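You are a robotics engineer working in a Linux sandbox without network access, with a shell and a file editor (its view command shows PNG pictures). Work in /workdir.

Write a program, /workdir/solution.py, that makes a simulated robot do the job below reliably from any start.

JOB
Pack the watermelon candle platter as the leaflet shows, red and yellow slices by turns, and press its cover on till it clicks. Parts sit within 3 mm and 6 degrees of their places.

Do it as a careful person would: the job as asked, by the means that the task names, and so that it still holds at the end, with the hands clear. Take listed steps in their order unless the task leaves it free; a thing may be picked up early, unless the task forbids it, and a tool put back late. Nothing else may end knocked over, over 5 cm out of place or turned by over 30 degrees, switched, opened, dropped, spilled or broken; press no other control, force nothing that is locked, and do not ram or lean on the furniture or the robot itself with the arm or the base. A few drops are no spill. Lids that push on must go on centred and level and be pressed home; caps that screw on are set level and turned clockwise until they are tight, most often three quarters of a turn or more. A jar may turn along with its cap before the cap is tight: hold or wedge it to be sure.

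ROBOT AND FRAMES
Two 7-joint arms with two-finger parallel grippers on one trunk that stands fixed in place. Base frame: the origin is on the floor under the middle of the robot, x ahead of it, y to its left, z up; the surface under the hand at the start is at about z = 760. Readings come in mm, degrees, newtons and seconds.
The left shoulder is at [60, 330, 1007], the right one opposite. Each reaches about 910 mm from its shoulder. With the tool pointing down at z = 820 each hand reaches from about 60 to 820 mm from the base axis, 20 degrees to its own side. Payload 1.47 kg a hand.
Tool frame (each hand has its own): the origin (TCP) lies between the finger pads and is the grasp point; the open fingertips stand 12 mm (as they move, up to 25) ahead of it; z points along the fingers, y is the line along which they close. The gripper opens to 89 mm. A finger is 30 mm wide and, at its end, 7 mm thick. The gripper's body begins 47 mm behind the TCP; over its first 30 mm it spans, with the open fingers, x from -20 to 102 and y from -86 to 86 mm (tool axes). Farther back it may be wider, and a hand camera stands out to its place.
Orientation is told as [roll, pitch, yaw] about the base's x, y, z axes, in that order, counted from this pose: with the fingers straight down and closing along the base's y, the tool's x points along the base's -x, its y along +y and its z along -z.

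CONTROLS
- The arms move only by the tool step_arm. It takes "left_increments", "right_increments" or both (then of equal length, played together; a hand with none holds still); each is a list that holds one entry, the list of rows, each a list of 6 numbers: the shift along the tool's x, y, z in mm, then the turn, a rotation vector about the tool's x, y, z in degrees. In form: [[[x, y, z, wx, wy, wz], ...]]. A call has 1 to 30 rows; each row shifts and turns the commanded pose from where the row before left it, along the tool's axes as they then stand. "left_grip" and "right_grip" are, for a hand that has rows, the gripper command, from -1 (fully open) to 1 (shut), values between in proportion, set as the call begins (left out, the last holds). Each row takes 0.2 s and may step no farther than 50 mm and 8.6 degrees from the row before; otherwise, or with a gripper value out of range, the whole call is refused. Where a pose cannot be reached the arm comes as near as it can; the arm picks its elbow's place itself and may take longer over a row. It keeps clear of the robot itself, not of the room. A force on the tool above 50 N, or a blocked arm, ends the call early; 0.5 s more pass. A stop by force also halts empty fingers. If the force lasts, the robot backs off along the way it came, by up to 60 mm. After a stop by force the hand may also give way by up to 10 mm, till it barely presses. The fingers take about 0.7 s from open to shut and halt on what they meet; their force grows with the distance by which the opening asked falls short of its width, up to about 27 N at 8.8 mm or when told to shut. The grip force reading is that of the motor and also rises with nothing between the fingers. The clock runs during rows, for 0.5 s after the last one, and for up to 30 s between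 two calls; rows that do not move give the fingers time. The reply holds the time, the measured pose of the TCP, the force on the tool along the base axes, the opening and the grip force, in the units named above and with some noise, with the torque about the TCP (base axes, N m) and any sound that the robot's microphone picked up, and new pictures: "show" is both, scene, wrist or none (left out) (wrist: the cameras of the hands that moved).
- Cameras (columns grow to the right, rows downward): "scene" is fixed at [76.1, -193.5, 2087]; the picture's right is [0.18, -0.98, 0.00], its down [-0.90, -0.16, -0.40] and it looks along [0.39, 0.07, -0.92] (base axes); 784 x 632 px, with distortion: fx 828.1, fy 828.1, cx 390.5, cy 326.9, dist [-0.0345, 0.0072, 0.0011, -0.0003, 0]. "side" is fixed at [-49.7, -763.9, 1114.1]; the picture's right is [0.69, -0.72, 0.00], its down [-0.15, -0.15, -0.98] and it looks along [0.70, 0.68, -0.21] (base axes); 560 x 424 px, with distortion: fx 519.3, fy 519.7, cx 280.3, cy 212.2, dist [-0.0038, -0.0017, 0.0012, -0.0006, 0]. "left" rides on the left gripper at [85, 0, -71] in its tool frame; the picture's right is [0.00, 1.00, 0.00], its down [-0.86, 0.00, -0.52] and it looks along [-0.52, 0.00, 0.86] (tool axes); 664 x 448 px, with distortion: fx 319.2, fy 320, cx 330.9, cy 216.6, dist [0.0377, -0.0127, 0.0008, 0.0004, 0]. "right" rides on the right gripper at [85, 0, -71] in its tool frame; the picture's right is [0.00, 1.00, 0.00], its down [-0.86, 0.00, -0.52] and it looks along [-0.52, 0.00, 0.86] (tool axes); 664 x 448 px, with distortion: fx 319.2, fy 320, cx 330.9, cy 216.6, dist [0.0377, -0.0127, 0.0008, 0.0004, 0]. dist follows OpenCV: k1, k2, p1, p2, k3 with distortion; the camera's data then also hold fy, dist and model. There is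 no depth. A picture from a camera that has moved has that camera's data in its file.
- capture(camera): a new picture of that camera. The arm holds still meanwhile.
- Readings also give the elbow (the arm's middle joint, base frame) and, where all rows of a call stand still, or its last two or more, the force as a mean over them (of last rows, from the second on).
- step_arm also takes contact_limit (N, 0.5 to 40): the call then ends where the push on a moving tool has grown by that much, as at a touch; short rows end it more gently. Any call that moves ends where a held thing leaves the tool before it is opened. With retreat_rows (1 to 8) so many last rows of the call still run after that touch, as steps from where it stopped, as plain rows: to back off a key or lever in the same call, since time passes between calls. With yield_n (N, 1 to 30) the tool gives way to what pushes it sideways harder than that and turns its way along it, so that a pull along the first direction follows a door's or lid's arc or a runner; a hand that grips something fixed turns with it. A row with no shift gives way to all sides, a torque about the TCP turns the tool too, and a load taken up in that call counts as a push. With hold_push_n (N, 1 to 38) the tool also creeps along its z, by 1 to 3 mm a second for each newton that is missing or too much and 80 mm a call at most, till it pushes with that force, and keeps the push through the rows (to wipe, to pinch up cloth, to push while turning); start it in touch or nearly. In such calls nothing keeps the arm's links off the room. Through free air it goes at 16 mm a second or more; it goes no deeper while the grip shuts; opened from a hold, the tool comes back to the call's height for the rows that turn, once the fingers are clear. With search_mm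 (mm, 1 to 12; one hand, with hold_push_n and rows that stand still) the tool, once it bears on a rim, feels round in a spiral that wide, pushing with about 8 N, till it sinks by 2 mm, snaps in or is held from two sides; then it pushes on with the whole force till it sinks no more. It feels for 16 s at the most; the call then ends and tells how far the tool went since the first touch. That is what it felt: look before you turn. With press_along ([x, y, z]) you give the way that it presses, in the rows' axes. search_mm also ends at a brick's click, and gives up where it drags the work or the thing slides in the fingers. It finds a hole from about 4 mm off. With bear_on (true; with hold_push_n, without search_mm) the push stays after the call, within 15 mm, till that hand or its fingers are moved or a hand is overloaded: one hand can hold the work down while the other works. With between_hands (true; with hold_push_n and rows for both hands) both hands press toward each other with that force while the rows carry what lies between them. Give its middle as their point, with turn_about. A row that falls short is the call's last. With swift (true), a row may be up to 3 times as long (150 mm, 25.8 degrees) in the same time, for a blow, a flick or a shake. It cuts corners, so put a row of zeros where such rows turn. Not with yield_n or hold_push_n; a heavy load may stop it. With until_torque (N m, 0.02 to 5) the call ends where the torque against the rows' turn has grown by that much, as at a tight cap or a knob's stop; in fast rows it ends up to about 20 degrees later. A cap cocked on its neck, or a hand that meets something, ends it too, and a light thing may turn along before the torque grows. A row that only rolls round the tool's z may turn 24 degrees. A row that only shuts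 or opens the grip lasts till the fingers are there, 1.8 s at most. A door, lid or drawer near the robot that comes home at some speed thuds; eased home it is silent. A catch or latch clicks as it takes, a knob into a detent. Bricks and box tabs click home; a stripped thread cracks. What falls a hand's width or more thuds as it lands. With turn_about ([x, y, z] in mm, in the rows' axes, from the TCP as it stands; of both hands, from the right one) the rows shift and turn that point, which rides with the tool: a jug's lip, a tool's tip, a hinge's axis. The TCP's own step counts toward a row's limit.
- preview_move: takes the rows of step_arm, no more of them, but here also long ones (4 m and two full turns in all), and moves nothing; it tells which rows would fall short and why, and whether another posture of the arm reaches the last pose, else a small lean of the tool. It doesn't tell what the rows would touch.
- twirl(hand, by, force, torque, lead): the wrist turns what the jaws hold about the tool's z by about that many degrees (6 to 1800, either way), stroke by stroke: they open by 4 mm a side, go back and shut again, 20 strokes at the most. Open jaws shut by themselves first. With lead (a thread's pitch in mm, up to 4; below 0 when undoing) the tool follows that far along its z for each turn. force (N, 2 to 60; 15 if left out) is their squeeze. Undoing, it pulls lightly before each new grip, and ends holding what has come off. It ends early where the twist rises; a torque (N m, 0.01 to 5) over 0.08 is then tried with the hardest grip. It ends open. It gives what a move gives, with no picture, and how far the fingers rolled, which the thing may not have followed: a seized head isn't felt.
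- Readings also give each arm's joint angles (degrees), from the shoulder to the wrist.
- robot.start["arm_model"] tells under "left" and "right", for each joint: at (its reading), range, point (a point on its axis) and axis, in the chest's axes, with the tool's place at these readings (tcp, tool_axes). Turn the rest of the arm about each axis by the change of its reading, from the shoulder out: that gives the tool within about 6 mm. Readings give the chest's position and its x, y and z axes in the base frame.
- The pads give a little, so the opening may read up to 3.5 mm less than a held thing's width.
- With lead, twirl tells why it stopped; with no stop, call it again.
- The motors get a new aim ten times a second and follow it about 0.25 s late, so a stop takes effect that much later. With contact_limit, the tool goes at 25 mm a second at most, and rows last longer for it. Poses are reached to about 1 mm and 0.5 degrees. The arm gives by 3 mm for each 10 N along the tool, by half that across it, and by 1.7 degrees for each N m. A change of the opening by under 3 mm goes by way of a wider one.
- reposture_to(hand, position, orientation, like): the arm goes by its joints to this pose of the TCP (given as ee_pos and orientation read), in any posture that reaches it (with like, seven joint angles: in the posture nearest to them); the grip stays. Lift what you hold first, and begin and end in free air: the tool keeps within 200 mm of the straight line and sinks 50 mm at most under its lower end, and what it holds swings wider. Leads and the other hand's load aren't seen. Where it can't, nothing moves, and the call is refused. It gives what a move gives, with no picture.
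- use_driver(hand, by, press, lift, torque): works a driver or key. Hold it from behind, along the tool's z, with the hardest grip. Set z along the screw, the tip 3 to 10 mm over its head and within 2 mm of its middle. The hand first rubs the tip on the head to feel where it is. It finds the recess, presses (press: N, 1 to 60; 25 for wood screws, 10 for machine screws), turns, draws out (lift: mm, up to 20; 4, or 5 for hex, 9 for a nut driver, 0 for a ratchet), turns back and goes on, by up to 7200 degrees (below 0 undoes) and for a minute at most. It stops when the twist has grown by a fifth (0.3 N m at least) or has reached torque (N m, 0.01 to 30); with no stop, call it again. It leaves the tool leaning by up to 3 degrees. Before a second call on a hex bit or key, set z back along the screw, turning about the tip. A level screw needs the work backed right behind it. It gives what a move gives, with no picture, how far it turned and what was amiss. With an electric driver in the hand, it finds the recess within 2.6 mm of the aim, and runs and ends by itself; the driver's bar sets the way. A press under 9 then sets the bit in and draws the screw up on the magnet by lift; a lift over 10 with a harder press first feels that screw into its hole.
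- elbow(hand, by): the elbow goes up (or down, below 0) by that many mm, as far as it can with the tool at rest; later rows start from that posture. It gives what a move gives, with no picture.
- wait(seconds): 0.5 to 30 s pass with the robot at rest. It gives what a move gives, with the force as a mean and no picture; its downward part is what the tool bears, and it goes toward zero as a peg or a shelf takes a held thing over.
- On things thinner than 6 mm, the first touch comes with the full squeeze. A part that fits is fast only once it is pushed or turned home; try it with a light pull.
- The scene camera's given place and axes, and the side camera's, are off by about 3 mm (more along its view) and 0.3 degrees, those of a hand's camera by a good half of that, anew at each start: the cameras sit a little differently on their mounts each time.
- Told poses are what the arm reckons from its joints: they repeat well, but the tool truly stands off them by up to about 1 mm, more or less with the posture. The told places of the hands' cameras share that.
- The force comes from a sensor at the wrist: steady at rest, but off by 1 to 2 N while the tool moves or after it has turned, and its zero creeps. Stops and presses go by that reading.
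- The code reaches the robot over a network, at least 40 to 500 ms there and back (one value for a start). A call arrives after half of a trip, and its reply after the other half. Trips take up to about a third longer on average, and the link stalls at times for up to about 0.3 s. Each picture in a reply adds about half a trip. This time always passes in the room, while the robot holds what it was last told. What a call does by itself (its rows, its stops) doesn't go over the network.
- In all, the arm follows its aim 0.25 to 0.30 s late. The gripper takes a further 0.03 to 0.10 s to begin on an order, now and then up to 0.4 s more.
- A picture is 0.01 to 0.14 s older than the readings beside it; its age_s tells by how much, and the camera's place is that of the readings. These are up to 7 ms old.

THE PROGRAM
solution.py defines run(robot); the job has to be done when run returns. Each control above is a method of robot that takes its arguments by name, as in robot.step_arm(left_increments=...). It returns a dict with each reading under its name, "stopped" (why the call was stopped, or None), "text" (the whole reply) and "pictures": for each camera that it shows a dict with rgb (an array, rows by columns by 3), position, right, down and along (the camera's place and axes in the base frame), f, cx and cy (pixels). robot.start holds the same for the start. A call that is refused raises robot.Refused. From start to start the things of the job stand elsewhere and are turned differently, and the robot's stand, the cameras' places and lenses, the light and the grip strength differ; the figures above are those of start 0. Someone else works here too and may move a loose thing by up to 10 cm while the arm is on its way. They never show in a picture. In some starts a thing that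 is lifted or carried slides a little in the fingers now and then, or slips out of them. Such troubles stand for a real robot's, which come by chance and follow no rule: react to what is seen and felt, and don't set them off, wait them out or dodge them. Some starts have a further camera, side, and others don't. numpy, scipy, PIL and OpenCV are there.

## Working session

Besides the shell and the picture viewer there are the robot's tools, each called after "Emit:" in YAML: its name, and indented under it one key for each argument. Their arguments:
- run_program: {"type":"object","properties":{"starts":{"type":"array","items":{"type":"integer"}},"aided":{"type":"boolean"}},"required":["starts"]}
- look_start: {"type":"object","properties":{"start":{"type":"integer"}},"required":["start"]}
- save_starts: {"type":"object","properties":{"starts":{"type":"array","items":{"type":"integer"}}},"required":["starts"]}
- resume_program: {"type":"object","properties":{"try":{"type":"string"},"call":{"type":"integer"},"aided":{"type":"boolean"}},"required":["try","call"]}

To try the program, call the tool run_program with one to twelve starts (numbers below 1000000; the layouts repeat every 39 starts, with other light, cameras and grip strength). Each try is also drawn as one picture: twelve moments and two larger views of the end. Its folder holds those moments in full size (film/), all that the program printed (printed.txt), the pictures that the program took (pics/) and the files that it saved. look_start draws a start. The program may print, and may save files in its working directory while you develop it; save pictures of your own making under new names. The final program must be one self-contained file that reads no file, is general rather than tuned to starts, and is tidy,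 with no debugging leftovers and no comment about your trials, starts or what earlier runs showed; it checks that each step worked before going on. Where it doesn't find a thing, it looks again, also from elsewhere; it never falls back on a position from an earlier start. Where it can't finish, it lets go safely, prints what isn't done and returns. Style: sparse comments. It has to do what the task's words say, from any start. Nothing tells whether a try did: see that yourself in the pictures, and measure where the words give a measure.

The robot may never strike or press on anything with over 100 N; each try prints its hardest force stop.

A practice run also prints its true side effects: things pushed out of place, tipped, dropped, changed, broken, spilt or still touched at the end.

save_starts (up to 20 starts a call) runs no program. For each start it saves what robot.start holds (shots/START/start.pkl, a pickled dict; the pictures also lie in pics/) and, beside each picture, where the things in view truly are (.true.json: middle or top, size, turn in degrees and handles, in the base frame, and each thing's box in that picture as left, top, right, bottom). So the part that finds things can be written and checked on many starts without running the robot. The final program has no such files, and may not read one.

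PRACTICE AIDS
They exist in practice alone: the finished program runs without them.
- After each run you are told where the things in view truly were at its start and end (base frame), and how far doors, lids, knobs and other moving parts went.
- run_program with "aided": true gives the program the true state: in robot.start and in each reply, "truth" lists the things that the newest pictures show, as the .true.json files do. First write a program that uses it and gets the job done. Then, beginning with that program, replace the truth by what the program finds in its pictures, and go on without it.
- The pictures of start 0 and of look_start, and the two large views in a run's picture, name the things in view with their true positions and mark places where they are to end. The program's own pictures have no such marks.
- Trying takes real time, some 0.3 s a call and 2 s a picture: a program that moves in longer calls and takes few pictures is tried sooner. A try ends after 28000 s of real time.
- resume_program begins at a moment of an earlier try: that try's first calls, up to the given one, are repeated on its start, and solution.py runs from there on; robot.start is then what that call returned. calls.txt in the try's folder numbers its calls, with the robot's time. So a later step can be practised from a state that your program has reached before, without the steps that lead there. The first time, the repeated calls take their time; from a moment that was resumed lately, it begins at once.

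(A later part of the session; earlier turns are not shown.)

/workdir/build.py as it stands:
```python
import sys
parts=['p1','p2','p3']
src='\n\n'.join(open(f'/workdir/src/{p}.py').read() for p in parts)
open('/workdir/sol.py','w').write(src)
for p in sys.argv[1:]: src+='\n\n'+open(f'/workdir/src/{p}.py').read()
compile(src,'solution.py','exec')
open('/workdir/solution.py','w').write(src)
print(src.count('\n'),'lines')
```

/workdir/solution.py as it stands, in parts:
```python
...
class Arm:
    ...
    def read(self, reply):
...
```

Emit:
run_program:
  starts: [2116,2146,2186,2228,2269,2309,2349,2390,2430,2470,2510,2550]

```text
start 2116: the program ran to its end; ended at 360 s after 183 calls; force stops 0; side effects: none; picture: runs/022_start2116/film.png
truly, at the start (base frame, mm): round gift platter middle [530.0, -140.0, 772.0], turned -70.0 degrees; round white candle middle [367.0, -402.0, 796.0], turned 151.0 degrees; red slice candle middle [400.0, 214.0, 782.0], turned 83.0 degrees; yellow slice candle middle [321.0, 18.0, 779.0], turned -43.0 degrees; red slice candle middle [597.0, 51.0, 785.0], turned -78.0 degrees; yellow slice candle middle [486.0, 147.0, 785.0], turned 93.0 degrees; red slice candle middle [481.0, 53.0, 785.0], turned -81.0 degrees; yellow slice candle middle [571.0, 142.0, 785.0], turned 85.0 degrees; clear platter cover middle [535.0, -378.0, 813.0], turned -86.0 degrees; slice candle board middle [484.0, 100.0, 764.0], turned -93.0 degrees; platter cover board middle [495.0, -381.0, 764.0], turned -86.0 degrees; craft stick middle [670.0, 335.0, 761.0], turned -92.0 degrees; craft stick middle [683.0, 324.0, 761.0], turned -92.0 degrees; craft stick middle [712.0, 319.0, 761.0], turned -88.0 degrees; craft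 stick middle [697.0, 341.0, 761.0], turned -90.0 degrees
truly, at the end (base frame, mm): round gift platter middle [530.0, -140.0, 772.0], turned -70.0 degrees; round white candle middle [530.0, -140.0, 801.0], turned 171.0 degrees; red slice candle middle [515.0, -96.0, 790.0], turned 109.0 degrees; yellow slice candle middle [546.0, -183.0, 790.0], turned -70.0 degrees; red slice candle middle [500.0, -176.0, 790.0], turned -128.0 degrees; yellow slice candle middle [484.0, -131.0, 790.0], turned 169.0 degrees; red slice candle middle [576.0, -149.0, 790.0], turned -9.0 degrees; yellow slice candle middle [560.0, -105.0, 790.0], turned 49.0 degrees; clear platter cover middle [530.0, -140.0, 819.0], turned -67.0 degrees; kitchen scale middle [450.0, 680.0, 769.0], turned -90.0 degrees; platter cover board middle [495.0, -381.0, 764.0], turned -86.0 degrees; sponge middle [425.0, -780.0, 776.0]; wax pellet tub middle [645.0, 690.0, 815.0], turned -70.0 degrees
Setback: the yellow slice has shifted too far in the fingers
Setback: the yellow slice slipped out of the fingers
The platter is packed and its cover has clicked on.

start 2146: the program ran to its end; ended at 280 s after 151 calls; force stops 0; side effects: none; picture: runs/022_start2146/film.png
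truly, at the start (base frame, mm): round gift platter middle [462.0, -99.0, 772.0], turned 99.0 degrees; round white candle middle [284.0, -304.0, 787.0], turned 127.0 degrees; red slice candle middle [294.0, 183.0, 781.0], turned -72.0 degrees; yellow slice candle middle [364.0, 45.0, 780.0], turned -166.0 degrees; red slice candle middle [579.0, 98.0, 784.0], turned 39.0 degrees; yellow slice candle middle [445.0, 217.0, 785.0], turned 96.0 degrees; red slice candle middle [445.0, 123.0, 785.0], turned -78.0 degrees; yellow slice candle middle [535.0, 262.0, 785.0], turned -60.0 degrees; clear platter cover middle [510.0, -314.0, 813.0], turned 110.0 degrees; platter cover board middle [445.0, -340.0, 764.0], turned -90.0 degrees; slice candle board middle [445.0, 170.0, 764.0], turned -90.0 degrees; platter leaflet middle [803.0, -238.0, 893.0], turned -92.0 degrees; spoon rest middle [625.0, -520.0, 774.0], turned -6.0 degrees
truly, at the end (base frame, mm): round gift platter middle [462.0, -99.0, 772.0], turned 99.0 degrees; round white candle middle [462.0, -100.0, 801.0], turned 170.0 degrees; red slice candle middle [455.0, -53.0, 790.0], turned 99.0 degrees; yellow slice candle middle [469.0, -145.0, 790.0], turned -81.0 degrees; red slice candle middle [505.0, -117.0, 790.0], turned -22.0 degrees; yellow slice candle middle [498.0, -71.0, 790.0], turned 38.0 degrees; red slice candle middle [425.0, -129.0, 790.0], turned -140.0 degrees; yellow slice candle middle [419.0, -83.0, 790.0], turned 159.0 degrees; clear platter cover middle [462.0, -99.0, 819.0], turned 149.0 degrees; kitchen scale tare button middle [314.0, 675.0, 779.0], slid to -0.0 (shut 0.0, open 2.0); sponge middle [375.0, -730.0, 776.0]; kitchen scale middle [400.0, 730.0, 769.0], turned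 -90.0 degrees; platter cover board middle [445.0, -340.0, 764.0], turned -90.0 degrees; spoon rest middle [625.0, -520.0, 774.0], turned -6.0 degrees; wax pellet tub middle [595.0, 740.0, 815.0], turned -70.0 degrees; craft stick middle [620.0, 385.0, 761.0], turned -92.0 degrees
truly, parts that move: kitchen scale tare button slides from 0 (shut) to 2 (open) mm: -0 at the start, -0 to -0 on the way, -0 at the end
Setback: the yellow slice slipped out of the fingers
The platter is packed and its cover has clicked on.

start 2186: the program ran to its end; ended at 275 s after 147 calls; force stops 0; side effects: none; picture: runs/022_start2186/film.png
truly, at the start (base frame, mm): round gift platter middle [538.0, -35.0, 772.0], turned -86.0 degrees; round white candle middle [324.0, -205.0, 787.0], turned -34.0 degrees; red slice candle middle [375.0, 260.0, 785.0], turned -56.0 degrees; yellow slice candle middle [391.0, -47.0, 776.0], turned -34.0 degrees; red slice candle middle [583.0, 114.0, 785.0], turned -37.0 degrees; yellow slice candle middle [493.0, 278.0, 785.0], turned 89.0 degrees; red slice candle middle [474.0, 157.0, 785.0], turned 51.0 degrees; yellow slice candle middle [584.0, 259.0, 785.0], turned -113.0 degrees; clear platter cover middle [553.0, -266.0, 813.0], turned 130.0 degrees; platter cover board middle [495.0, -290.0, 764.0], turned -90.0 degrees; slice candle board middle [487.0, 231.0, 764.0], turned -97.0 degrees; platter leaflet middle [852.0, -189.0, 893.0], turned -90.0 degrees
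truly, at the end (base frame, mm): round gift platter middle [538.0, -35.0, 772.0], turned -86.0 degrees; round white candle middle [538.0, -35.0, 801.0], turned -29.0 degrees; red slice candle middle [499.0, -62.0, 790.0], turned -146.0 degrees; yellow slice candle middle [542.0, -81.0, 790.0], turned -86.0 degrees; red slice candle middle [580.0, -55.0, 790.0], turned -26.0 degrees; yellow slice candle middle [576.0, -9.0, 790.0], turned 34.0 degrees; red slice candle middle [535.0, 11.0, 790.0], turned 93.0 degrees; yellow slice candle middle [497.0, -15.0, 790.0], turned 155.0 degrees; clear platter cover middle [538.0, -35.0, 819.0], turned 165.0 degrees; sponge middle [425.0, -680.0, 776.0]; kitchen scale middle [450.0, 780.0, 769.0], turned -90.0 degrees; platter cover board middle [495.0, -290.0, 764.0], turned -90.0 degrees; slice candle board middle [487.0, 231.0, 764.0], turned -97.0 degrees
truly, parts that move: kitchen scale tare button slides from 0 (shut) to 2 (open) mm: -0 at the start, -0 to -0 on the way, -0 at the end
The platter is packed and its cover has clicked on.

start 2228: the program ran to its end; ended at 309 s after 164 calls; force stops 0; side effects: none; picture: runs/022_start2228/film.png
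truly, at the start (base frame, mm): round gift platter middle [554.0, 91.0, 772.0], turned -69.0 degrees; round white candle middle [417.0, -124.0, 796.0], turned -80.0 degrees; red slice candle middle [350.0, 424.0, 781.0], turned -85.0 degrees; yellow slice candle middle [357.0, 336.0, 782.0], turned -16.0 degrees; red slice candle middle [610.0, 281.0, 785.0], turned 129.0 degrees; yellow slice candle middle [496.0, 459.0, 785.0], turned -36.0 degrees; red slice candle middle [522.0, 349.0, 785.0], turned 129.0 degrees; yellow slice candle middle [603.0, 426.0, 785.0], turned -97.0 degrees; clear platter cover middle [558.0, -185.0, 813.0], turned -92.0 degrees; slice candle board middle [501.0, 361.0, 764.0], turned -92.0 degrees; platter cover board middle [518.0, -184.0, 764.0], turned -92.0 degrees; craft stick middle [670.0, 535.0, 761.0], turned -92.0 degrees; craft stick middle [682.0, 524.0, 761.0], turned -91.0 degrees; craft stick middle [712.0, 519.0, 761.0], turned -88.0 degrees; craft stick middle [697.0, 541.0, 761.0], turned -90.0 degrees; platter leaflet middle [853.0, -97.0, 893.0], turned -90.0 degrees
truly, at the end (base frame, mm): round gift platter middle [554.0, 91.0, 772.0], turned -69.0 degrees; round white candle middle [554.0, 90.0, 801.0], turned -59.0 degrees; red slice candle middle [525.0, 54.0, 790.0], turned -129.0 degrees; yellow slice candle middle [584.0, 126.0, 790.0], turned 50.0 degrees; red slice candle middle [600.0, 83.0, 790.0], turned -9.0 degrees; yellow slice candle middle [571.0, 47.0, 790.0], turned -69.0 degrees; red slice candle middle [538.0, 135.0, 790.0], turned 111.0 degrees; yellow slice candle middle [509.0, 98.0, 790.0], turned 171.0 degrees; clear platter cover middle [554.0, 91.0, 819.0], turned 74.0 degrees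; sponge middle [425.0, -580.0, 776.0]; candle snuffer middle [458.0, -720.0, 775.0], turned 174.0 degrees; slice candle board middle [501.0, 361.0, 764.0], turned -92.0 degrees; trivet middle [650.0, -660.0, 769.0], turned -85.0 degrees; craft stick middle [670.0, 535.0, 761.0], turned -92.0 degrees
The platter is packed and its cover has clicked on.

start 2269: the program ran to its end; ended at 289 s after 149 calls; force stops 0; side effects: none; picture: runs/022_start2269/film.png
truly, at the start (base frame, mm): round gift platter middle [514.0, -133.0, 772.0], turned 2.0 degrees; round white candle middle [376.0, -351.0, 796.0], turned 100.0 degrees; red slice candle middle [383.0, 176.0, 785.0], turned -137.0 degrees; yellow slice candle middle [419.0, 18.0, 785.0], turned -163.0 degrees; red slice candle middle [604.0, 28.0, 785.0], turned -61.0 degrees; yellow slice candle middle [473.0, 181.0, 785.0], turned 121.0 degrees; red slice candle middle [506.0, 64.0, 785.0], turned -71.0 degrees; yellow slice candle middle [612.0, 237.0, 782.0], turned -26.0 degrees; clear platter cover middle [535.0, -390.0, 813.0], turned -90.0 degrees; slice candle board middle [500.0, 111.0, 764.0], turned -83.0 degrees; platter cover board middle [495.0, -390.0, 764.0], turned -90.0 degrees; craft stick middle [670.0, 335.0, 761.0], turned -92.0 degrees; craft stick middle [683.0, 324.0, 761.0], turned -92.0 degrees; craft stick middle [712.0, 319.0, 761.0], turned -88.0 degrees; craft stick middle [697.0, 341.0, 761.0], turned -90.0 degrees
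truly, at the end (base frame, mm): round gift platter middle [514.0, -133.0, 772.0], turned 2.0 degrees; round white candle middle [514.0, -133.0, 801.0], turned 131.0 degrees; red slice candle middle [537.0, -92.0, 790.0], turned 62.0 degrees; yellow slice candle middle [490.0, -93.0, 790.0], turned 122.0 degrees; red slice candle middle [468.0, -134.0, 790.0], turned -178.0 degrees; yellow slice candle middle [561.0, -131.0, 790.0], turned 1.0 degrees; red slice candle middle [539.0, -172.0, 790.0], turned -58.0 degrees; yellow slice candle middle [492.0, -173.0, 790.0], turned -118.0 degrees; clear platter cover middle [514.0, -133.0, 819.0], turned -58.0 degrees; kitchen scale tare button middle [364.0, 625.0, 779.0], slid to -0.0 (shut 0.0, open 2.0); kitchen scale middle [450.0, 680.0, 769.0], turned -90.0 degrees; platter cover board middle [495.0, -390.0, 764.0], turned -90.0 degrees; sponge middle [425.0, -780.0, 776.0]; wax pellet tub middle [645.0, 690.0, 815.0], turned -70.0 degrees
truly, parts that move: kitchen scale tare button slides from 0 (shut) to 2 (open) mm: -0 at the start, -0 to -0 on the way, -0 at the end
The platter is packed and its cover has clicked on.

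start 2309: the program ran to its end; ended at 326 s after 139 calls; force stops 0; side effects: none; picture: runs/022_start2309/film.png
truly, at the start (base frame, mm): round gift platter middle [595.0, -38.0, 772.0], turned -93.0 degrees; round white candle middle [381.0, -250.0, 787.0], turned -96.0 degrees; red slice candle middle [588.0, 380.0, 776.0], turned -61.0 degrees; yellow slice candle middle [479.0, 190.0, 785.0], turned 54.0 degrees; red slice candle middle [630.0, 173.0, 785.0], turned -98.0 degrees; yellow slice candle middle [545.0, 267.0, 785.0], turned 96.0 degrees; red slice candle middle [549.0, 99.0, 781.0], turned 105.0 degrees; yellow slice candle middle [648.0, 250.0, 785.0], turned 83.0 degrees; clear platter cover middle [602.0, -273.0, 813.0], turned -96.0 degrees; slice candle board middle [545.0, 220.0, 764.0], turned -90.0 degrees; platter cover board middle [562.0, -269.0, 764.0], turned -96.0 degrees
truly, at the end (base frame, mm): round gift platter middle [595.0, -38.0, 772.0], turned -93.0 degrees; round white candle middle [594.0, -38.0, 801.0], turned -70.0 degrees; red slice candle middle [554.0, -60.0, 790.0], turned -153.0 degrees; yellow slice candle middle [593.0, -84.0, 790.0], turned -92.0 degrees; red slice candle middle [635.0, -63.0, 790.0], turned -33.0 degrees; yellow slice candle middle [556.0, -13.0, 790.0], turned 147.0 degrees; red slice candle middle [597.0, 8.0, 790.0], turned 87.0 degrees; yellow slice candle middle [637.0, -17.0, 790.0], turned 27.0 degrees; clear platter cover middle [595.0, -38.0, 819.0], turned -69.0 degrees; sponge middle [475.0, -680.0, 776.0]; kitchen scale middle [500.0, 780.0, 769.0], turned -90.0 degrees; candle snuffer middle [507.0, -820.0, 775.0], turned 174.0 degrees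; platter cover board middle [562.0, -269.0, 764.0], turned -96.0 degrees
The platter is packed and its cover has clicked on.

start 2349: the program ran to its end; ended at 356 s after 186 calls; force stops 0; side effects: none; picture: runs/022_start2349/film.png
truly, at the start (base frame, mm): round gift platter middle [580.0, -143.0, 772.0], turned -87.0 degrees; round white candle middle [387.0, -380.0, 787.0], turned -17.0 degrees; red slice candle middle [461.0, 262.0, 776.0], turned 119.0 degrees; yellow slice candle middle [429.0, 99.0, 785.0], turned 134.0 degrees; red slice candle middle [623.0, 91.0, 785.0], turned -88.0 degrees; yellow slice candle middle [523.0, 169.0, 785.0], turned 106.0 degrees; red slice candle middle [522.0, 39.0, 785.0], turned 5.0 degrees; yellow slice candle middle [660.0, 193.0, 783.0], turned 39.0 degrees; clear platter cover middle [578.0, -364.0, 813.0], turned 121.0 degrees; slice candle board middle [531.0, 123.0, 764.0], turned -80.0 degrees; platter cover board middle [555.0, -396.0, 764.0], turned -90.0 degrees
truly, at the end (base frame, mm): round gift platter middle [580.0, -143.0, 772.0], turned -87.0 degrees; round white candle middle [580.0, -143.0, 801.0], turned 16.0 degrees; red slice candle middle [539.0, -120.0, 790.0], turned 152.0 degrees; yellow slice candle middle [541.0, -168.0, 790.0], turned -148.0 degrees; red slice candle middle [583.0, -189.0, 790.0], turned -87.0 degrees; yellow slice candle middle [621.0, -164.0, 790.0], turned -28.0 degrees; red slice candle middle [620.0, -117.0, 790.0], turned 32.0 degrees; yellow slice candle middle [578.0, -97.0, 790.0], turned 93.0 degrees; clear platter cover middle [580.0, -143.0, 819.0], turned 154.0 degrees; kitchen scale tare button middle [414.0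, 625.0, 779.0], slid to -0.0 (shut 0.0, open 2.0); kitchen scale middle [500.0, 680.0, 769.0], turned -90.0 degrees; platter cover board middle [555.0, -396.0, 764.0], turned -90.0 degrees; sponge middle [475.0, -780.0, 776.0]
truly, parts that move: kitchen scale tare button slides from 0 (shut) to 2 (open) mm: -0 at the start, -0 to -0 on the way, -0 at the end
Setback: the yellow slice has shifted too far in the fingers
Setback: the yellow slice has shifted too far in the fingers
The platter is packed and its cover has clicked on.

start 2390: the program ran to its end; ended at 280 s after 142 calls; force stops 0; side effects: none; picture: runs/022_start2390/film.png
truly, at the start (base frame, mm): round gift platter middle [621.0, -104.0, 772.0], turned 101.0 degrees; round white candle middle [520.0, -371.0, 796.0], turned -145.0 degrees; red slice candle middle [488.0, 212.0, 783.0], turned 87.0 degrees; yellow slice candle middle [515.0, 91.0, 785.0], turned 143.0 degrees; red slice candle middle [709.0, 71.0, 785.0], turned -101.0 degrees; yellow slice candle middle [598.0, 189.0, 785.0], turned -117.0 degrees; red slice candle middle [605.0, 47.0, 785.0], turned -1.0 degrees; yellow slice candle middle [725.0, 217.0, 785.0], turned -159.0 degrees; clear platter cover middle [640.0, -355.0, 813.0], turned -79.0 degrees; platter cover board middle [601.0, -363.0, 764.0], turned -79.0 degrees; slice candle board middle [626.0, 122.0, 764.0], turned -93.0 degrees
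truly, at the end (base frame, mm): round gift platter middle [621.0, -104.0, 772.0], turned 101.0 degrees; round white candle middle [620.0, -105.0, 801.0], turned -133.0 degrees; red slice candle middle [656.0, -74.0, 790.0], turned 40.0 degrees; yellow slice candle middle [665.0, -119.0, 790.0], turned -19.0 degrees; red slice candle middle [576.0, -89.0, 790.0], turned 161.0 degrees; yellow slice candle middle [586.0, -136.0, 790.0], turned -138.0 degrees; red slice candle middle [630.0, -150.0, 790.0], turned -79.0 degrees; yellow slice candle middle [612.0, -59.0, 790.0], turned 101.0 degrees; clear platter cover middle [621.0, -104.0, 819.0], turned -68.0 degrees; kitchen scale tare button middle [464.0, 625.0, 779.0], slid to -0.0 (shut 0.0, open 2.0); kitchen scale middle [550.0, 680.0, 769.0], turned -90.0 degrees; sponge middle [525.0, -780.0, 776.0]; platter cover board middle [601.0, -363.0, 764.0], turned -79.0 degrees
truly, parts that move: kitchen scale tare button slides from 0 (shut) to 2 (open) mm: -0 at the start, -0 to -0 on the way, -0 at the end
The platter is packed and its cover has clicked on.

start 2430: the program ran to its end; ended at 270 s after 141 calls; force stops 0; side effects: none; picture: runs/022_start2430/film.png
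truly, at the start (base frame, mm): round gift platter middle [560.0, 63.0, 772.0], turned 71.0 degrees; round white candle middle [424.0, -138.0, 796.0], turned 22.0 degrees; red slice candle middle [442.0, 349.0, 785.0], turned 86.0 degrees; yellow slice candle middle [419.0, 234.0, 785.0], turned -154.0 degrees; red slice candle middle [667.0, 277.0, 784.0], turned -69.0 degrees; yellow slice candle middle [485.0, 433.0, 780.0], turned -27.0 degrees; red slice candle middle [521.0, 253.0, 785.0], turned -7.0 degrees; yellow slice candle middle [655.0, 404.0, 785.0], turned -120.0 degrees; clear platter cover middle [594.0, -177.0, 813.0], turned -87.0 degrees; slice candle board middle [530.0, 307.0, 764.0], turned -86.0 degrees; platter cover board middle [554.0, -179.0, 764.0], turned -87.0 degrees
truly, at the end (base frame, mm): round gift platter middle [560.0, 63.0, 772.0], turned 71.0 degrees; round white candle middle [561.0, 63.0, 801.0], turned 33.0 degrees; red slice candle middle [530.0, 98.0, 790.0], turned 132.0 degrees; yellow slice candle middle [576.0, 107.0, 790.0], turned 71.0 degrees; red slice candle middle [546.0, 19.0, 790.0], turned -109.0 degrees; yellow slice candle middle [516.0, 53.0, 790.0], turned -168.0 degrees; red slice candle middle [606.0, 72.0, 790.0], turned 11.0 degrees; yellow slice candle middle [591.0, 28.0, 790.0], turned -48.0 degrees; clear platter cover middle [560.0, 63.0, 819.0], turned -76.0 degrees; sponge middle [475.0, -580.0, 776.0]; slice candle board middle [530.0, 307.0, 764.0], turned -86.0 degrees; kitchen scale tare button middle [414.0, 825.0, 779.0], slid to -0.0 (shut 0.0, open 2.0)
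truly, parts that move: kitchen scale tare button slides from 0 (shut) to 2 (open) mm: -0 at the start, -0 to -0 on the way, -0 at the end
The platter is packed and its cover has clicked on.

start 2470: the program ran to its end; ended at 266 s after 142 calls; force stops 0; side effects: none; picture: runs/022_start2470/film.png
truly, at the start (base frame, mm): round gift platter middle [538.0, -123.0, 772.0], turned -91.0 degrees; round white candle middle [410.0, -415.0, 796.0], turned -56.0 degrees; red slice candle middle [368.0, 170.0, 785.0], turned -131.0 degrees; yellow slice candle middle [383.0, 8.0, 783.0], turned 4.0 degrees; red slice candle middle [591.0, 43.0, 785.0], turned 40.0 degrees; yellow slice candle middle [487.0, 128.0, 785.0], turned -166.0 degrees; red slice candle middle [463.0, 3.0, 781.0], turned 83.0 degrees; yellow slice candle middle [606.0, 181.0, 785.0], turned -71.0 degrees; clear platter cover middle [524.0, -362.0, 813.0], turned -85.0 degrees; platter cover board middle [484.0, -365.0, 764.0], turned -85.0 degrees; slice candle board middle [495.0, 120.0, 764.0], turned -90.0 degrees; platter leaflet middle [834.0, -283.0, 893.0], turned -81.0 degrees
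truly, at the end (base frame, mm): round gift platter middle [538.0, -123.0, 772.0], turned -91.0 degrees; round white candle middle [538.0, -123.0, 801.0], turned 3.0 degrees; red slice candle middle [537.0, -169.0, 790.0], turned -91.0 degrees; yellow slice candle middle [539.0, -76.0, 790.0], turned 88.0 degrees; red slice candle middle [579.0, -101.0, 790.0], turned 28.0 degrees; yellow slice candle middle [578.0, -147.0, 790.0], turned -31.0 degrees; red slice candle middle [498.0, -98.0, 790.0], turned 148.0 degrees; yellow slice candle middle [498.0, -145.0, 790.0], turned -152.0 degrees; clear platter cover middle [538.0, -123.0, 819.0], turned -57.0 degrees; kitchen scale middle [450.0, 680.0, 769.0], turned -90.0 degrees; platter cover board middle [484.0, -365.0, 764.0], turned -85.0 degrees; sponge middle [425.0, -780.0, 776.0]; wax pellet tub middle [645.0, 690.0, 815.0], turned -70.0 degrees
The platter is packed and its cover has clicked on.

start 2510: the program ran to its end; ended at 295 s after 140 calls; force stops 0; side effects: none; picture: runs/022_start2510/film.png
truly, at the start (base frame, mm): round gift platter middle [639.0, 52.0, 772.0], turned -97.0 degrees; round white candle middle [541.0, -200.0, 796.0], turned 86.0 degrees; red slice candle middle [487.0, 338.0, 785.0], turned 14.0 degrees; yellow slice candle middle [486.0, 262.0, 785.0], turned 90.0 degrees; red slice candle middle [683.0, 237.0, 785.0], turned 180.0 degrees; yellow slice candle middle [650.0, 420.0, 780.0], turned 82.0 degrees; red slice candle middle [605.0, 284.0, 785.0], turned 95.0 degrees; yellow slice candle middle [738.0, 362.0, 783.0], turned 163.0 degrees; clear platter cover middle [652.0, -235.0, 813.0], turned -2.0 degrees; platter cover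 board middle [601.0, -213.0, 764.0], turned -91.0 degrees; slice candle board middle [596.0, 299.0, 764.0], turned -92.0 degrees
truly, at the end (base frame, mm): round gift platter middle [639.0, 52.0, 772.0], turned -97.0 degrees; round white candle middle [639.0, 51.0, 801.0], turned 138.0 degrees; red slice candle middle [677.0, 24.0, 790.0], turned -38.0 degrees; yellow slice candle middle [602.0, 80.0, 790.0], turned 143.0 degrees; red slice candle middle [596.0, 34.0, 790.0], turned -157.0 degrees; yellow slice candle middle [633.0, 6.0, 790.0], turned -97.0 degrees; red slice candle middle [645.0, 98.0, 790.0], turned 82.0 degrees; yellow slice candle middle [682.0, 70.0, 790.0], turned 23.0 degrees; clear platter cover middle [639.0, 52.0, 819.0], turned 20.0 degrees; sponge middle [525.0, -630.0, 776.0]; kitchen scale tare button middle [464.0, 775.0, 779.0], slid to -0.0 (shut 0.0, open 2.0); candle snuffer middle [558.0, -770.0, 775.0], turned 174.0 degrees; slice candle board middle [596.0, 299.0, 764.0], turned -92.0 degrees
truly, parts that move: kitchen scale tare button slides from 0 (shut) to 2 (open) mm: -0 at the start, -0 to -0 on the way, -0 at the end
The platter is packed and its cover has clicked on.

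start 2550: the program ran to its end; ended at 277 s after 139 calls; force stops 0; side effects: none; picture: runs/022_start2550/film.png
truly, at the start (base frame, mm): round gift platter middle [557.0, -34.0, 772.0], turned -99.0 degrees; round white candle middle [434.0, -225.0, 796.0], turned 177.0 degrees; red slice candle middle [420.0, 244.0, 785.0], turned 96.0 degrees; yellow slice candle middle [419.0, 122.0, 785.0], turned 86.0 degrees; red slice candle middle [627.0, 148.0, 785.0], turned -161.0 degrees; yellow slice candle middle [554.0, 363.0, 776.0], turned -82.0 degrees; red slice candle middle [517.0, 205.0, 785.0], turned 155.0 degrees; yellow slice candle middle [609.0, 261.0, 785.0], turned -128.0 degrees; clear platter cover middle [546.0, -260.0, 813.0], turned -88.0 degrees; platter cover board middle [506.0, -262.0, 764.0], turned -88.0 degrees; slice candle board middle [514.0, 219.0, 764.0], turned -76.0 degrees
truly, at the end (base frame, mm): round gift platter middle [557.0, -35.0, 772.0], turned -99.0 degrees; round white candle middle [556.0, -35.0, 801.0], turned 168.0 degrees; red slice candle middle [521.0, -5.0, 790.0], turned 140.0 degrees; yellow slice candle middle [564.0, 11.0, 790.0], turned 81.0 degrees; red slice candle middle [550.0, -80.0, 790.0], turned -100.0 degrees; yellow slice candle middle [514.0, -51.0, 790.0], turned -159.0 degrees; red slice candle middle [601.0, -18.0, 790.0], turned 20.0 degrees; yellow slice candle middle [593.0, -64.0, 790.0], turned -38.0 degrees; clear platter cover middle [557.0, -35.0, 819.0], turned -67.0 degrees; sponge middle [425.0, -680.0, 776.0]; kitchen scale middle [450.0, 780.0, 769.0], turned -90.0 degrees; platter cover board middle [506.0, -262.0, 764.0], turned -88.0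 degrees; slice candle board middle [514.0, 219.0, 764.0], turned -76.0 degrees
truly, parts that move: kitchen scale tare button slides from 0 (shut) to 2 (open) mm: -0 at the start, -0 to -0 on the way, -0 at the end
The platter is packed and its cover has clicked on.
```

```bash
cd /workdir && ./sm 22 | grep -v ^== | cut -c1-420; awk 'length>120{print FILENAME": "FNR}' src/p*.py; python3 build.py; python3 -m pyflakes solution.py 2>&1 | head; python3 - <<'E'
import ast,re,collections
s=open('/workdir/solution.py').read();t=ast.parse(s)
names=[n.name for n in ast.walk(t) if isinstance(n,(ast.FunctionDef,ast.ClassDef))]+[n.id for n in ast.walk(t) if isinstance(n,ast.Name) and isinstance(n.ctx,ast.Store)]+[n.attr for n in ast.walk(t) if isinstance(n,ast.Attribute) and isinstance(n.ctx,ast.Store)]+[n.arg for n in ast.walk(t) if isinstance(n,ast.arg)]
print('unused',[n for n in set(names) if len(re.findall(r'\b%s\b'%n,s))<2])
for f in ast.walk(t):
    if isinstance(f,ast.FunctionDef):
        st={n.id for n in ast.walk(f) if isinstance(n,ast.Name) and isinstance(n.ctx,ast.Store)};ld={n.id for n in ast.walk(f) if isinstance(n,ast.Name) and isinstance(n.ctx,ast.Load)}
        if st-ld-{'_'}:print(f.name,st-ld)
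E
grep -n "#\|open(\|truth\|pickle\|print(" solution.py
```

```text
 S rL0>2(t15) rR0>0 S rR0>0 {L11 [4.4, 0.0, 2.1] [0.3, -1.7, 0.1] 0.84} t {L13 [2.8, 0.1, 0.9] [-0.3, -0.6, -0.3] 0.83} t rR0>4 yR0>5(t12) t yR0>3 {L27 [-3.1, -0.1, 2.8] [-0.3, -3.1, -0.3] 0.82} [#90 L27 the yellow slice has shifted too far in the fingers] t S yR0>3 [#108 L31 the yellow slice slipped out of the fingers] S yL0>1 t yR30>3(t16) t wR0>w t cR0>c <snap> t
 S rL0>4 t rL0>0(t15) t rL15>2(t13) {L13 [-2.4, 0.1, 0.3] [-0.1, 0.5, -0.5] 0.99} t yL0>1 [#60 L17 the yellow slice slipped out of the fingers] S yL0>1 yL0>3 t yR0>5(t13) t wR0>w t cR0>c <snap> t
 S rL0>4 rL0>2 rR0>0(t15) t yR0>5 yL0>1 t yL0>3 S yL0>3 wR0>w cR0>c <snap> t
 S rL0>2 rL0>0 t rL0>4(t14) t yL0>3 t yL0>5 t yL42>N(t16) t yL0>1 t wR0>w cR0>c {L46 [-4.3, -0.3, 2.2] [-0.9, 3.8, 140.5] 0.80} <snap>
 S rR0>5 rR0>3 t rR0>1 t yR0>2 t yL0>0 S yL0>4(t22) t yR0>0 wR0>w t cR0>c <snap> t
 S rL0>4 t rL0>2(t12) rL0>0 yL0>1 yL0>3 t yR0>5 wR0>w t cR0>c <snap>
 S rL0>3 rR0>1 t rR0>5 t yR0>4 {L18 [-2.2, -0.1, 0.5] [-0.0, 0.7, -0.1] 0.91} t t t t t yR0>0 {L27 [-5.0, -0.0, 2.0] [-0.2, 0.8, -0.4] 0.99} [#88 L27 the yellow slice has shifted too far in the fingers] t S yR0>0 {L32 [-3.3, -0.0, 1.2] [0.1, 0.7, -0.3] 0.99} [#106 L32 the yellow slice has shifted too far in the fingers] t S yR0>0 t yL0>2(t13) wR0>w t cR0>c <snap> t
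 S rL0>3 {L3 [0.5, 0.0, 0.6] [0.1, 3.3, 0.2] 0.98} t rR0>5 t rR0>1(t14) yR0>0 yL0>4 yL0>2 wR0>w cR0>c <snap> t
 S rL0>2 rL0>0 rL0>0 t rL0>4(t15) yL0>1 yL0>5 yL0>3(t11) wR0>w {L34 [-0.9, 0.0, 3.2] [-0.3, 1.6, 0.0] 0.97} cR0>c <snap>
 S rL0>0 rR0>2(t14) t rR0>4 t yR0>5 t yL0>3 yL0>1(t13) t wR0>w t cR0>c <snap> t
 S rL0>5 rL0>3 rL0>1 yL0>2 yL0>4(t11) yL42>0(t18) wR0>w cR0>c <snap>
 S rL0>2 rL0>0 t rL0>4 yL0>1 t yL0>5 yL0>3 t wR0>w cR0>c <snap>
1547 lines
python3.13: No module named pyflakes
unused []
29:# Geometry
187:# Outlines: one row per edge point, holding place, tangent, direction to the coloured side, colour
370:        # From close by, the two edges of a face seen almost edge-on are easily taken for each other.
386:        # Red slices sit a little far out, which leaves room for a finger between their tips.
529:            # From afar, heights cannot be told apart, and the higher one is the safer guess.
612:            # Of the six turns that look alike, the one nearest to the last is the likeliest.
618:# Seeing
855:# Moving
976:        # The motors get the commanded pose rounded, so a reading only corrects the aim in part.
1056:# The job
1076:    # What is known
1108:    # Looking
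1240:    # Planning
1341:    # Handling
1444:        # Between two others a slice goes down a little far out, where the gap is wider.
1528:            print(f"Setback: {setback}")
1543:        print("Not done: " + ", ".join(undone) if undone else "The platter is packed and its cover has clicked on.")
```

```bash
cd /workdir && grep -h "force on the tool" runs/022_start{2146,2228,2470}/log.txt | cut -c1-150; echo; ./lg 22_2349 60 80 170; ./lg 22_2228 150 165 170
```

```text
  #18 step l n9 [425.6, -128.8, 812.3] [-0.2, 0.0, 129.0] F [-0.3, -0.1, 0.5] w 43.9 q [-18.  51.  12.] t 40.3 ["stopped in row 9 (left hand): the for
  #34 step l n9 [505.7, -116.5, 811.0] [0.8, -0.3, 68.2] F [0.1, 0.0, 0.4] w 43.9 q [-25.  59. -53.] t 67.1 ["stopped in row 9 (left hand): the force 
  #50 step l n9 [451.9, -53.2, 814.8] [-0.2, 14.1, -171.6] F [0.1, 0.1, 0.3] w 43.9 q [46. 44. 28.] t 97.3 ["stopped in row 9 (left hand): the force o
  #95 step l n9 [419.5, -82.9, 811.9] [0.3, -0.6, 68.8] F [0.4, 0.0, 0.1] w 43.9 q [ 25.  49. -79.] t 176.3 ["stopped in row 9 (left hand): the force 
  #113 step r n10 [469.1, -144.9, 811.5] [-0.3, -0.1, -171.4] F [0.2, 0.3, 0.4] w 43.9 q [-2. 37. 17.] t 211.2 ["stopped in row 10 (right hand): the f
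  #129 step r n10 [462.5, -99.1, 835.1] [0.0, -0.6, -141.3] F [0.2, -0.1, 0.1] w 35.5 q [-2. 43. -7.] t 238.6 ["stopped in row 10 (right hand): the fo
  #146 step r n13 [461.8, -99.0, 869.2] [0.2, -0.2, -141.1] F [0.0, 0.0, 0.5] w 27.6 q [-2. 47. -8.] t 271.6 ['heard: snap', "stopped in row 12 (right
  #42 step l n9 [600.3, 82.6, 812.2] [-0.2, -0.9, 80.5] F [-0.3, 0.2, 0.3] w 44.0 q [-28.  54. -57.] t 76.6 ["stopped in row 9 (left hand): the force 
  #58 step l n9 [526.1, 53.7, 812.1] [1.0, 0.1, 140.3] F [-0.1, 0.0, 0.2] w 44.0 q [-28.  49.  10.] t 105.6 ["stopped in row 9 (left hand): the force 
  #74 step l n9 [508.7, 97.0, 812.2] [-0.5, -0.4, 81.4] F [0.3, 0.3, 0.2] w 44.0 q [-33.  47. -48.] t 134.3 ["stopped in row 9 (left hand): the force 
  #90 step l n9 [570.8, 46.6, 812.3] [-0.5, 0.3, -159.6] F [-0.1, 0.4, 0.2] w 44.0 q [-33.  55.  70.] t 165.7 ["stopped in row 9 (left hand): the forc
  #104 step l n20 [433.8, 367.7, 809.7] [0.2, -41.9, -90.1] F [0.1, 0.5, 0.6] w 44.0 q [37. 58. 38.] t 189.7 ["stopped in row 14 (left hand): the forc
  #121 step l n9 [584.0, 125.8, 812.5] [0.4, -0.2, 140.7] F [-0.4, 0.6, 0.3] w 44.0 q [-24.  50.  -3.] t 222.3 ["stopped in row 9 (left hand): the for
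  #36 step r n9 [497.8, -98.9, 812.0] [0.2, -0.6, -121.4] F [0.2, 0.0, -0.3] w 44.0 q [  5.  41. -34.] t 69.1 ["stopped in row 9 (right hand): the for
  #52 step r n10 [537.2, -169.6, 812.2] [0.0, -0.2, 178.6] F [-0.1, 0.0, 0.3] w 44.0 q [ 8. 42. 14.] t 98.2 ["stopped in row 10 (right hand): the forc
  #68 step r n10 [577.8, -147.8, 812.7] [0.0, -0.1, -121.1] F [0.0, 0.2, 0.2] w 44.0 q [  2.  45. -41.] t 129.2 ["stopped in row 10 (right hand): the 
  #102 step l n10 [538.1, -76.2, 812.2] [-0.2, 0.3, 178.1] F [0.3, 0.0, 0.1] w 44.0 q [-10.  54.  44.] t 191.2 ["stopped in row 10 (left hand): the fo
  #120 step r n10 [537.4, -122.2, 835.3] [1.2, 0.1, -151.4] F [0.0, -0.1, 0.2] w 35.6 q [-5. 46. -1.] t 223.4 ["stopped in row 10 (right hand): the fo
  #137 step r n13 [537.4, -123.1, 870.1] [0.1, 0.1, -151.7] F [0.2, 0.1, 0.5] w 27.6 q [-3. 50. -3.] t 256.8 ['heard: snap', "stopped in row 13 (right

  #60 step r n2 [428.4, 99.8, 807.3] [-0.2, 0.2, -136.2] F [0.1, -0.2, 0.4] w 58.0 q [-15.  47.  15.] t 113.0 
  #61 step r n1 [428.1, 100.0, 807.3] [0.3, 0.1, -136.2] F [0.6, 0.1, -0.2] w 43.9 q [-15.  47.  16.] t 114.0 
  #62 step r n4 [428.0, 99.8, 829.8] [0.3, 0.2, -136.2] F [0.0, 0.1, -0.5] w 43.9 q [-14.  50.  15.] t 115.5 
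INSERT
  #64 step r n15 [533.8, -170.8, 862.7] [0.3, 0.0, -57.5] F [0.2, 0.0, -0.6] w 43.9 q [ -9.  48. -98.] t 119.2 
LOAD yellow slice shift [-2.2 -0.1  0.5] turn [-0.   0.7 -0.1] s0.91
LOOK 18 (#64) 0.3s pla [ 580.4 -142.1  760.6] y-27.6 t0.0 s0.87
   packed 3 [ 0.   0.1  0.   0.  -0.   0.6] s0.97 | 1 [ 0.3  0.1  0.  -0.   0.   0.1] s0.99 | 5 [ 0.  -0.3  0.  -0.   0.  -0.1] s0.98
  #65 step r n2 [532.2, -169.2, 852.8] [0.4, -0.5, -57.5] F [0.1, 0.2, -0.8] w 43.9 q [-10.  46. -96.] t 120.7 
  #66 step r n6 [533.9, -171.6, 827.9] [-0.1, -0.6, -57.5] F [0.0, -0.1, -0.4] w 43.9 q [-12.  44. -95.] t 122.5 
  #67 step r n8 [540.9, -166.7, 825.9] [-0.1, -0.6, -57.5] F [-0.2, -0.4, -0.2] w 43.9 q [-13.  44. -94.] t 124.7 
LOAD yellow slice shift [-0.  0.  0.] turn [-0. -0.  0.] s0.90
LOOK 19 (#67) 0.3s pla [ 580.3 -142.2  760.5] y-27.5 t0.1 s0.87
   packed 3 [ 0.   0.   0.   0.  -0.   0.6] s0.98 | 1 [ 0.4  0.1 -0.   0.   0.   0.1] s0.99 | 5 [ 0.  -0.3  0.  -0.   0.  -0.1] s0.98
  #68 step r n9 [541.0, -165.5, 816.9] [0.1, -0.6, -57.5] F [0.2, -0.2, -0.7] w 43.9 q [-14.  43. -94.] t 127.6 ["stopped in row 9 (right hand): the force on the tool cha
  #69 step r n5 [540.6, -165.9, 827.8] [0.1, -0.6, -57.6] F [0.2, -0.2, -0.2] w 43.9 q [-13.  44. -94.] t 129.2 
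LOAD yellow slice shift [-0.  0.  0.] turn [-0. -0.  0.] s0.91
LOOK 20 (#69) 0.3s pla [ 580.4 -142.   760.5] y-27.7 t0.1 s0.88
   packed 3 [ 0.  -0.1  0.   0.  -0.  -0.1] s0.97 | 1 [ 0.4  0.1 -0.  -0.   0.   0.2] s0.99 | 5 [ 0.  -0.3  0.  -0.   0.  -0.1] s0.98
  #70 step r n10 [540.6, -165.0, 819.7] [0.3, -0.6, -57.8] F [0.3, -0.1, -0.6] w 43.9 q [-13.  43. -94.] t 131.8 ["stopped in row 8 (right hand): the force on the tool ch
  #71 step r n5 [539.8, -164.9, 827.9] [0.3, -0.6, -57.8] F [0.0, -0.1, -0.6] w 43.9 q [-13.  44. -94.] t 133.5 
LOAD yellow slice shift [ 0.1  0.  -0.1] turn [-0.   0.1 -0. ] s0.91
LOOK 21 (#71) 0.3s pla [ 579.5 -141.8  761.1] y-28.4 t0.1 s0.72
   packed 3 [ 0.4 -0.7  0.  -0.   0.   0.4] s0.62 | 1 [ 0.6  0.3 -0.   0.   0.   1.1] s0.99 | 5 [ 0.  -0.3  0.  -0.   0.  -0.1] s0.98
  #72 step r n10 [539.1, -165.3, 821.1] [0.3, -0.6, -58.6] F [0.6, -1.0, -0.6] w 43.9 q [-13.  43. -93.] t 135.9 ["stopped in row 7 (right hand): the force on the tool ch
  #73 step r n4 [538.4, -164.5, 828.5] [0.3, -0.6, -58.6] F [0.4, -0.4, -0.7] w 43.9 q [-13.  44. -93.] t 137.4 
LOAD yellow slice shift [-0.1 -0.   0.1] turn [ 0. -0.  0.] s0.91
LOOK 22 (#73) 0.3s pla [ 579.1 -141.4  761. ] y-28.8 t0.1 s0.72
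   packed 3 [ 0.5 -0.5  0.  -0.   0.   0.6] s0.56 | 1 [ 0.7  0.3 -0.   0.   0.   1.3] s0.99 | 5 [ 0.  -0.3  0.  -0.   0.  -0.1] s0.98
  #74 step r n11 [539.9, -164.7, 825.2] [0.3, -1.1, -59.1] F [0.4, -0.6, -0.3] w 43.9 q [-14.  43. -92.] t 139.6 ["stopped in row 6 (right hand): the force on the tool ch
  #75 step r n4 [539.7, -164.3, 829.5] [0.4, -1.1, -59.1] F [-0.1, -0.3, -0.8] w 43.9 q [-13.  44. -92.] t 141.0 
LOAD yellow slice shift [ 0.  0. -0.] turn [-0. -0. -0.] s0.90
LOOK 23 (#75) 0.3s pla [ 580.2 -142.1  760.3] y-28.4 t0.0 s0.83
   packed 3 [ 0.6 -0.6  0.   0.   0.   0.4] s0.67 | 1 [ 0.7  0.5  0.  -0.   0.   0.8] s0.99 | 5 [ 0.  -0.3  0.  -0.   0.  -0.1] s0.98
  #76 step r n13 [540.1, -165.0, 814.7] [0.3, -0.6, -58.6] F [1.1, -0.5, -0.7] w 43.9 q [-14.  42. -92.] t 145.1 ["stopped in row 13 (right hand): the force on the tool c
RELEASE
  #77 step r n1 [539.9, -164.8, 815.1] [0.3, -0.6, -58.6] F [0.3, -0.3, 0.1] w 52.0 q [-14.  42. -92.] t 146.1 
  #78 step r n4 [539.2, -164.8, 845.0] [0.3, -0.7, -58.6] F [-0.1, -0.2, 0.2] w 52.0 q [-11.  46. -94.] t 147.5 
  #79 step r n4 [539.7, -164.6, 882.2] [0.3, -0.7, -58.6] F [0.3, 0.0, -0.3] w 88.7 q [ -9.  51. -96.] t 149.0 
LOOK 24 (#79) 0.4s pla [ 580.1 -142.2  760.3] y-27.7 t0.2 s0.84
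   packed 3 [ 0.3 -1.   0.   0.   0.  -0.3] s0.92 | 1 [ 0.5  0.3  0.  -0.   0.   0.2] s0.99 | 5 [ 0.2  1.   0.   0.  -0.   0.5] s0.98 | 4 [ 0.3  0.4  0.   0.   0.  -0.5] 
PLAN yel [523.2 171.6 785.6] y106.2 t0.0 s0.91 right lean 0 open 57.8 slot 0 cost 1.6
  #151 step r n16 [554.5, 91.6, 941.3] [0.0, 0.0, -129.4] F [0.1, 0.0, -1.7] w 27.6 q [-19.  77.  -1.] t 275.8 
LOAD cover shift [-4.3 -0.3  2.2] turn [ -0.9   3.8 140.5] s0.80
LOOK 46 (#151) 0.2s pla [553.8  91.2 760.6] y-9.3 t0.0 s0.67
   packed 2 [-0.1 -0.6  0.   0.  -0.   0.1] s0.92 | 0 [ 0.1  0.3  0.  -0.   0.   0.1] s0.91 | 4 [-0.1  0.2  0.  -0.  -0.   0.5] s0.79 | 3 [-0.6  0.5  0.   0.  -0.   0.9] 
  #153 step r n22 [549.2, 91.2, 945.5] [-2.8, -0.2, 10.9] F [0.3, 0.7, -2.5] w 27.6 q [ -37.   84. -133.] t 283.4 
LOAD cover shift [ 0.2  0.1 -0. ] turn [ 0.  -0.2  0.1] s0.77
LOOK 47 (#153) 0.1s pla [553.5  90.2 760.4] y-9.3 t0.0 s0.73
   packed 2 [-0.1 -0.6  0.   0.  -0.   0.1] s0.92 | 0 [ 0.1  0.3  0.  -0.   0.   0.1] s0.91 | 4 [-0.1  0.2  0.  -0.  -0.   0.5] s0.79 | 3 [-0.6  0.5  0.   0.  -0.   0.9] 
  #154 step r n2 [549.9, 89.5, 935.4] [-2.8, -0.1, 11.3] F [0.3, 0.7, -2.6] w 27.6 q [ -38.   83. -133.] t 285.7 
  #155 step r n10 [549.4, 89.7, 887.9] [-2.8, -0.1, 11.3] F [-0.2, 0.0, -1.3] w 27.6 q [ -39.   77. -131.] t 288.3 
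  #156 step r n4 [549.2, 89.7, 886.5] [-2.8, -0.1, 11.4] F [0.1, 0.1, -1.6] w 27.6 q [ -39.   76. -131.] t 289.7 
LOAD cover shift [ 0.3  0.  -0.1] turn [ 0.  -0.2  0. ] s0.80
LOOK 48 (#156) 0.2s pla [553.3  90.4 760.3] y-9.3 t0.0 s0.69
   packed 2 [-0.1 -0.6  0.   0.  -0.   0.1] s0.92 | 0 [ 0.1  0.3  0.  -0.   0.   0.1] s0.91 | 4 [-0.1  0.2  0.  -0.  -0.   0.5] s0.79 | 3 [-0.6  0.5  0.   0.  -0.   0.9] 
  #157 step r n10 [549.4, 90.6, 873.5] [-2.8, -0.1, 11.4] F [-0.7, 0.6, -0.3] w 27.6 q [ -39.   75. -131.] t 293.3 
  #158 step r n13 [548.8, 91.1, 872.2] [-2.8, -0.5, 11.4] F [-5.4, -2.7, 15.8] w 27.6 q [ -40.   74. -130.] t 296.5 ['heard: snap']
RELEASE
  #159 step r n1 [548.8, 91.1, 872.2] [-2.8, -0.5, 11.4] F [-3.9, -1.1, 11.4] w 27.6 q [ -40.   74. -130.] t 297.3 
  #160 step r n1 [548.8, 91.1, 872.1] [-2.8, -0.5, 11.4] F [0.1, -0.1, 0.0] w 35.6 q [ -40.   74. -130.] t 299.6 
  #161 step r n4 [549.7, 89.9, 893.8] [-2.9, 0.0, 11.4] F [-0.1, -0.1, -0.2] w 35.6 q [ -38.   78. -132.] t 301.0 
  #162 step r n4 [549.6, 91.2, 930.6] [-2.9, -0.1, 11.4] F [-0.1, 0.0, -0.1] w 88.4 q [ -37.   82. -133.] t 302.4 
LOOK 49 (#162) 1.3s pla [553.8  90.4 760.4] y-9.4 t0.0 s0.72
   packed 2 [-0.1 -0.6  0.   0.  -0.   0.1] s0.92 | 0 [ 0.1  0.3  0.  -0.   0.   0.1] s0.91 | 4 [-0.1  0.2  0.  -0.  -0.   0.5] s0.79 | 3 [-0.6  0.5  0.   0.  -0.   0.9] 
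FREE_HANDS
  #164 step r n20 [310.6, -520.6, 1027.5] [-0.1, 0.0, -127.2] F [-0.2, -0.6, 0.7] w 88.4 q [  10.   77. -100.] t 308.8 
END calls 164 looks 50 cpu 30 real 580
```

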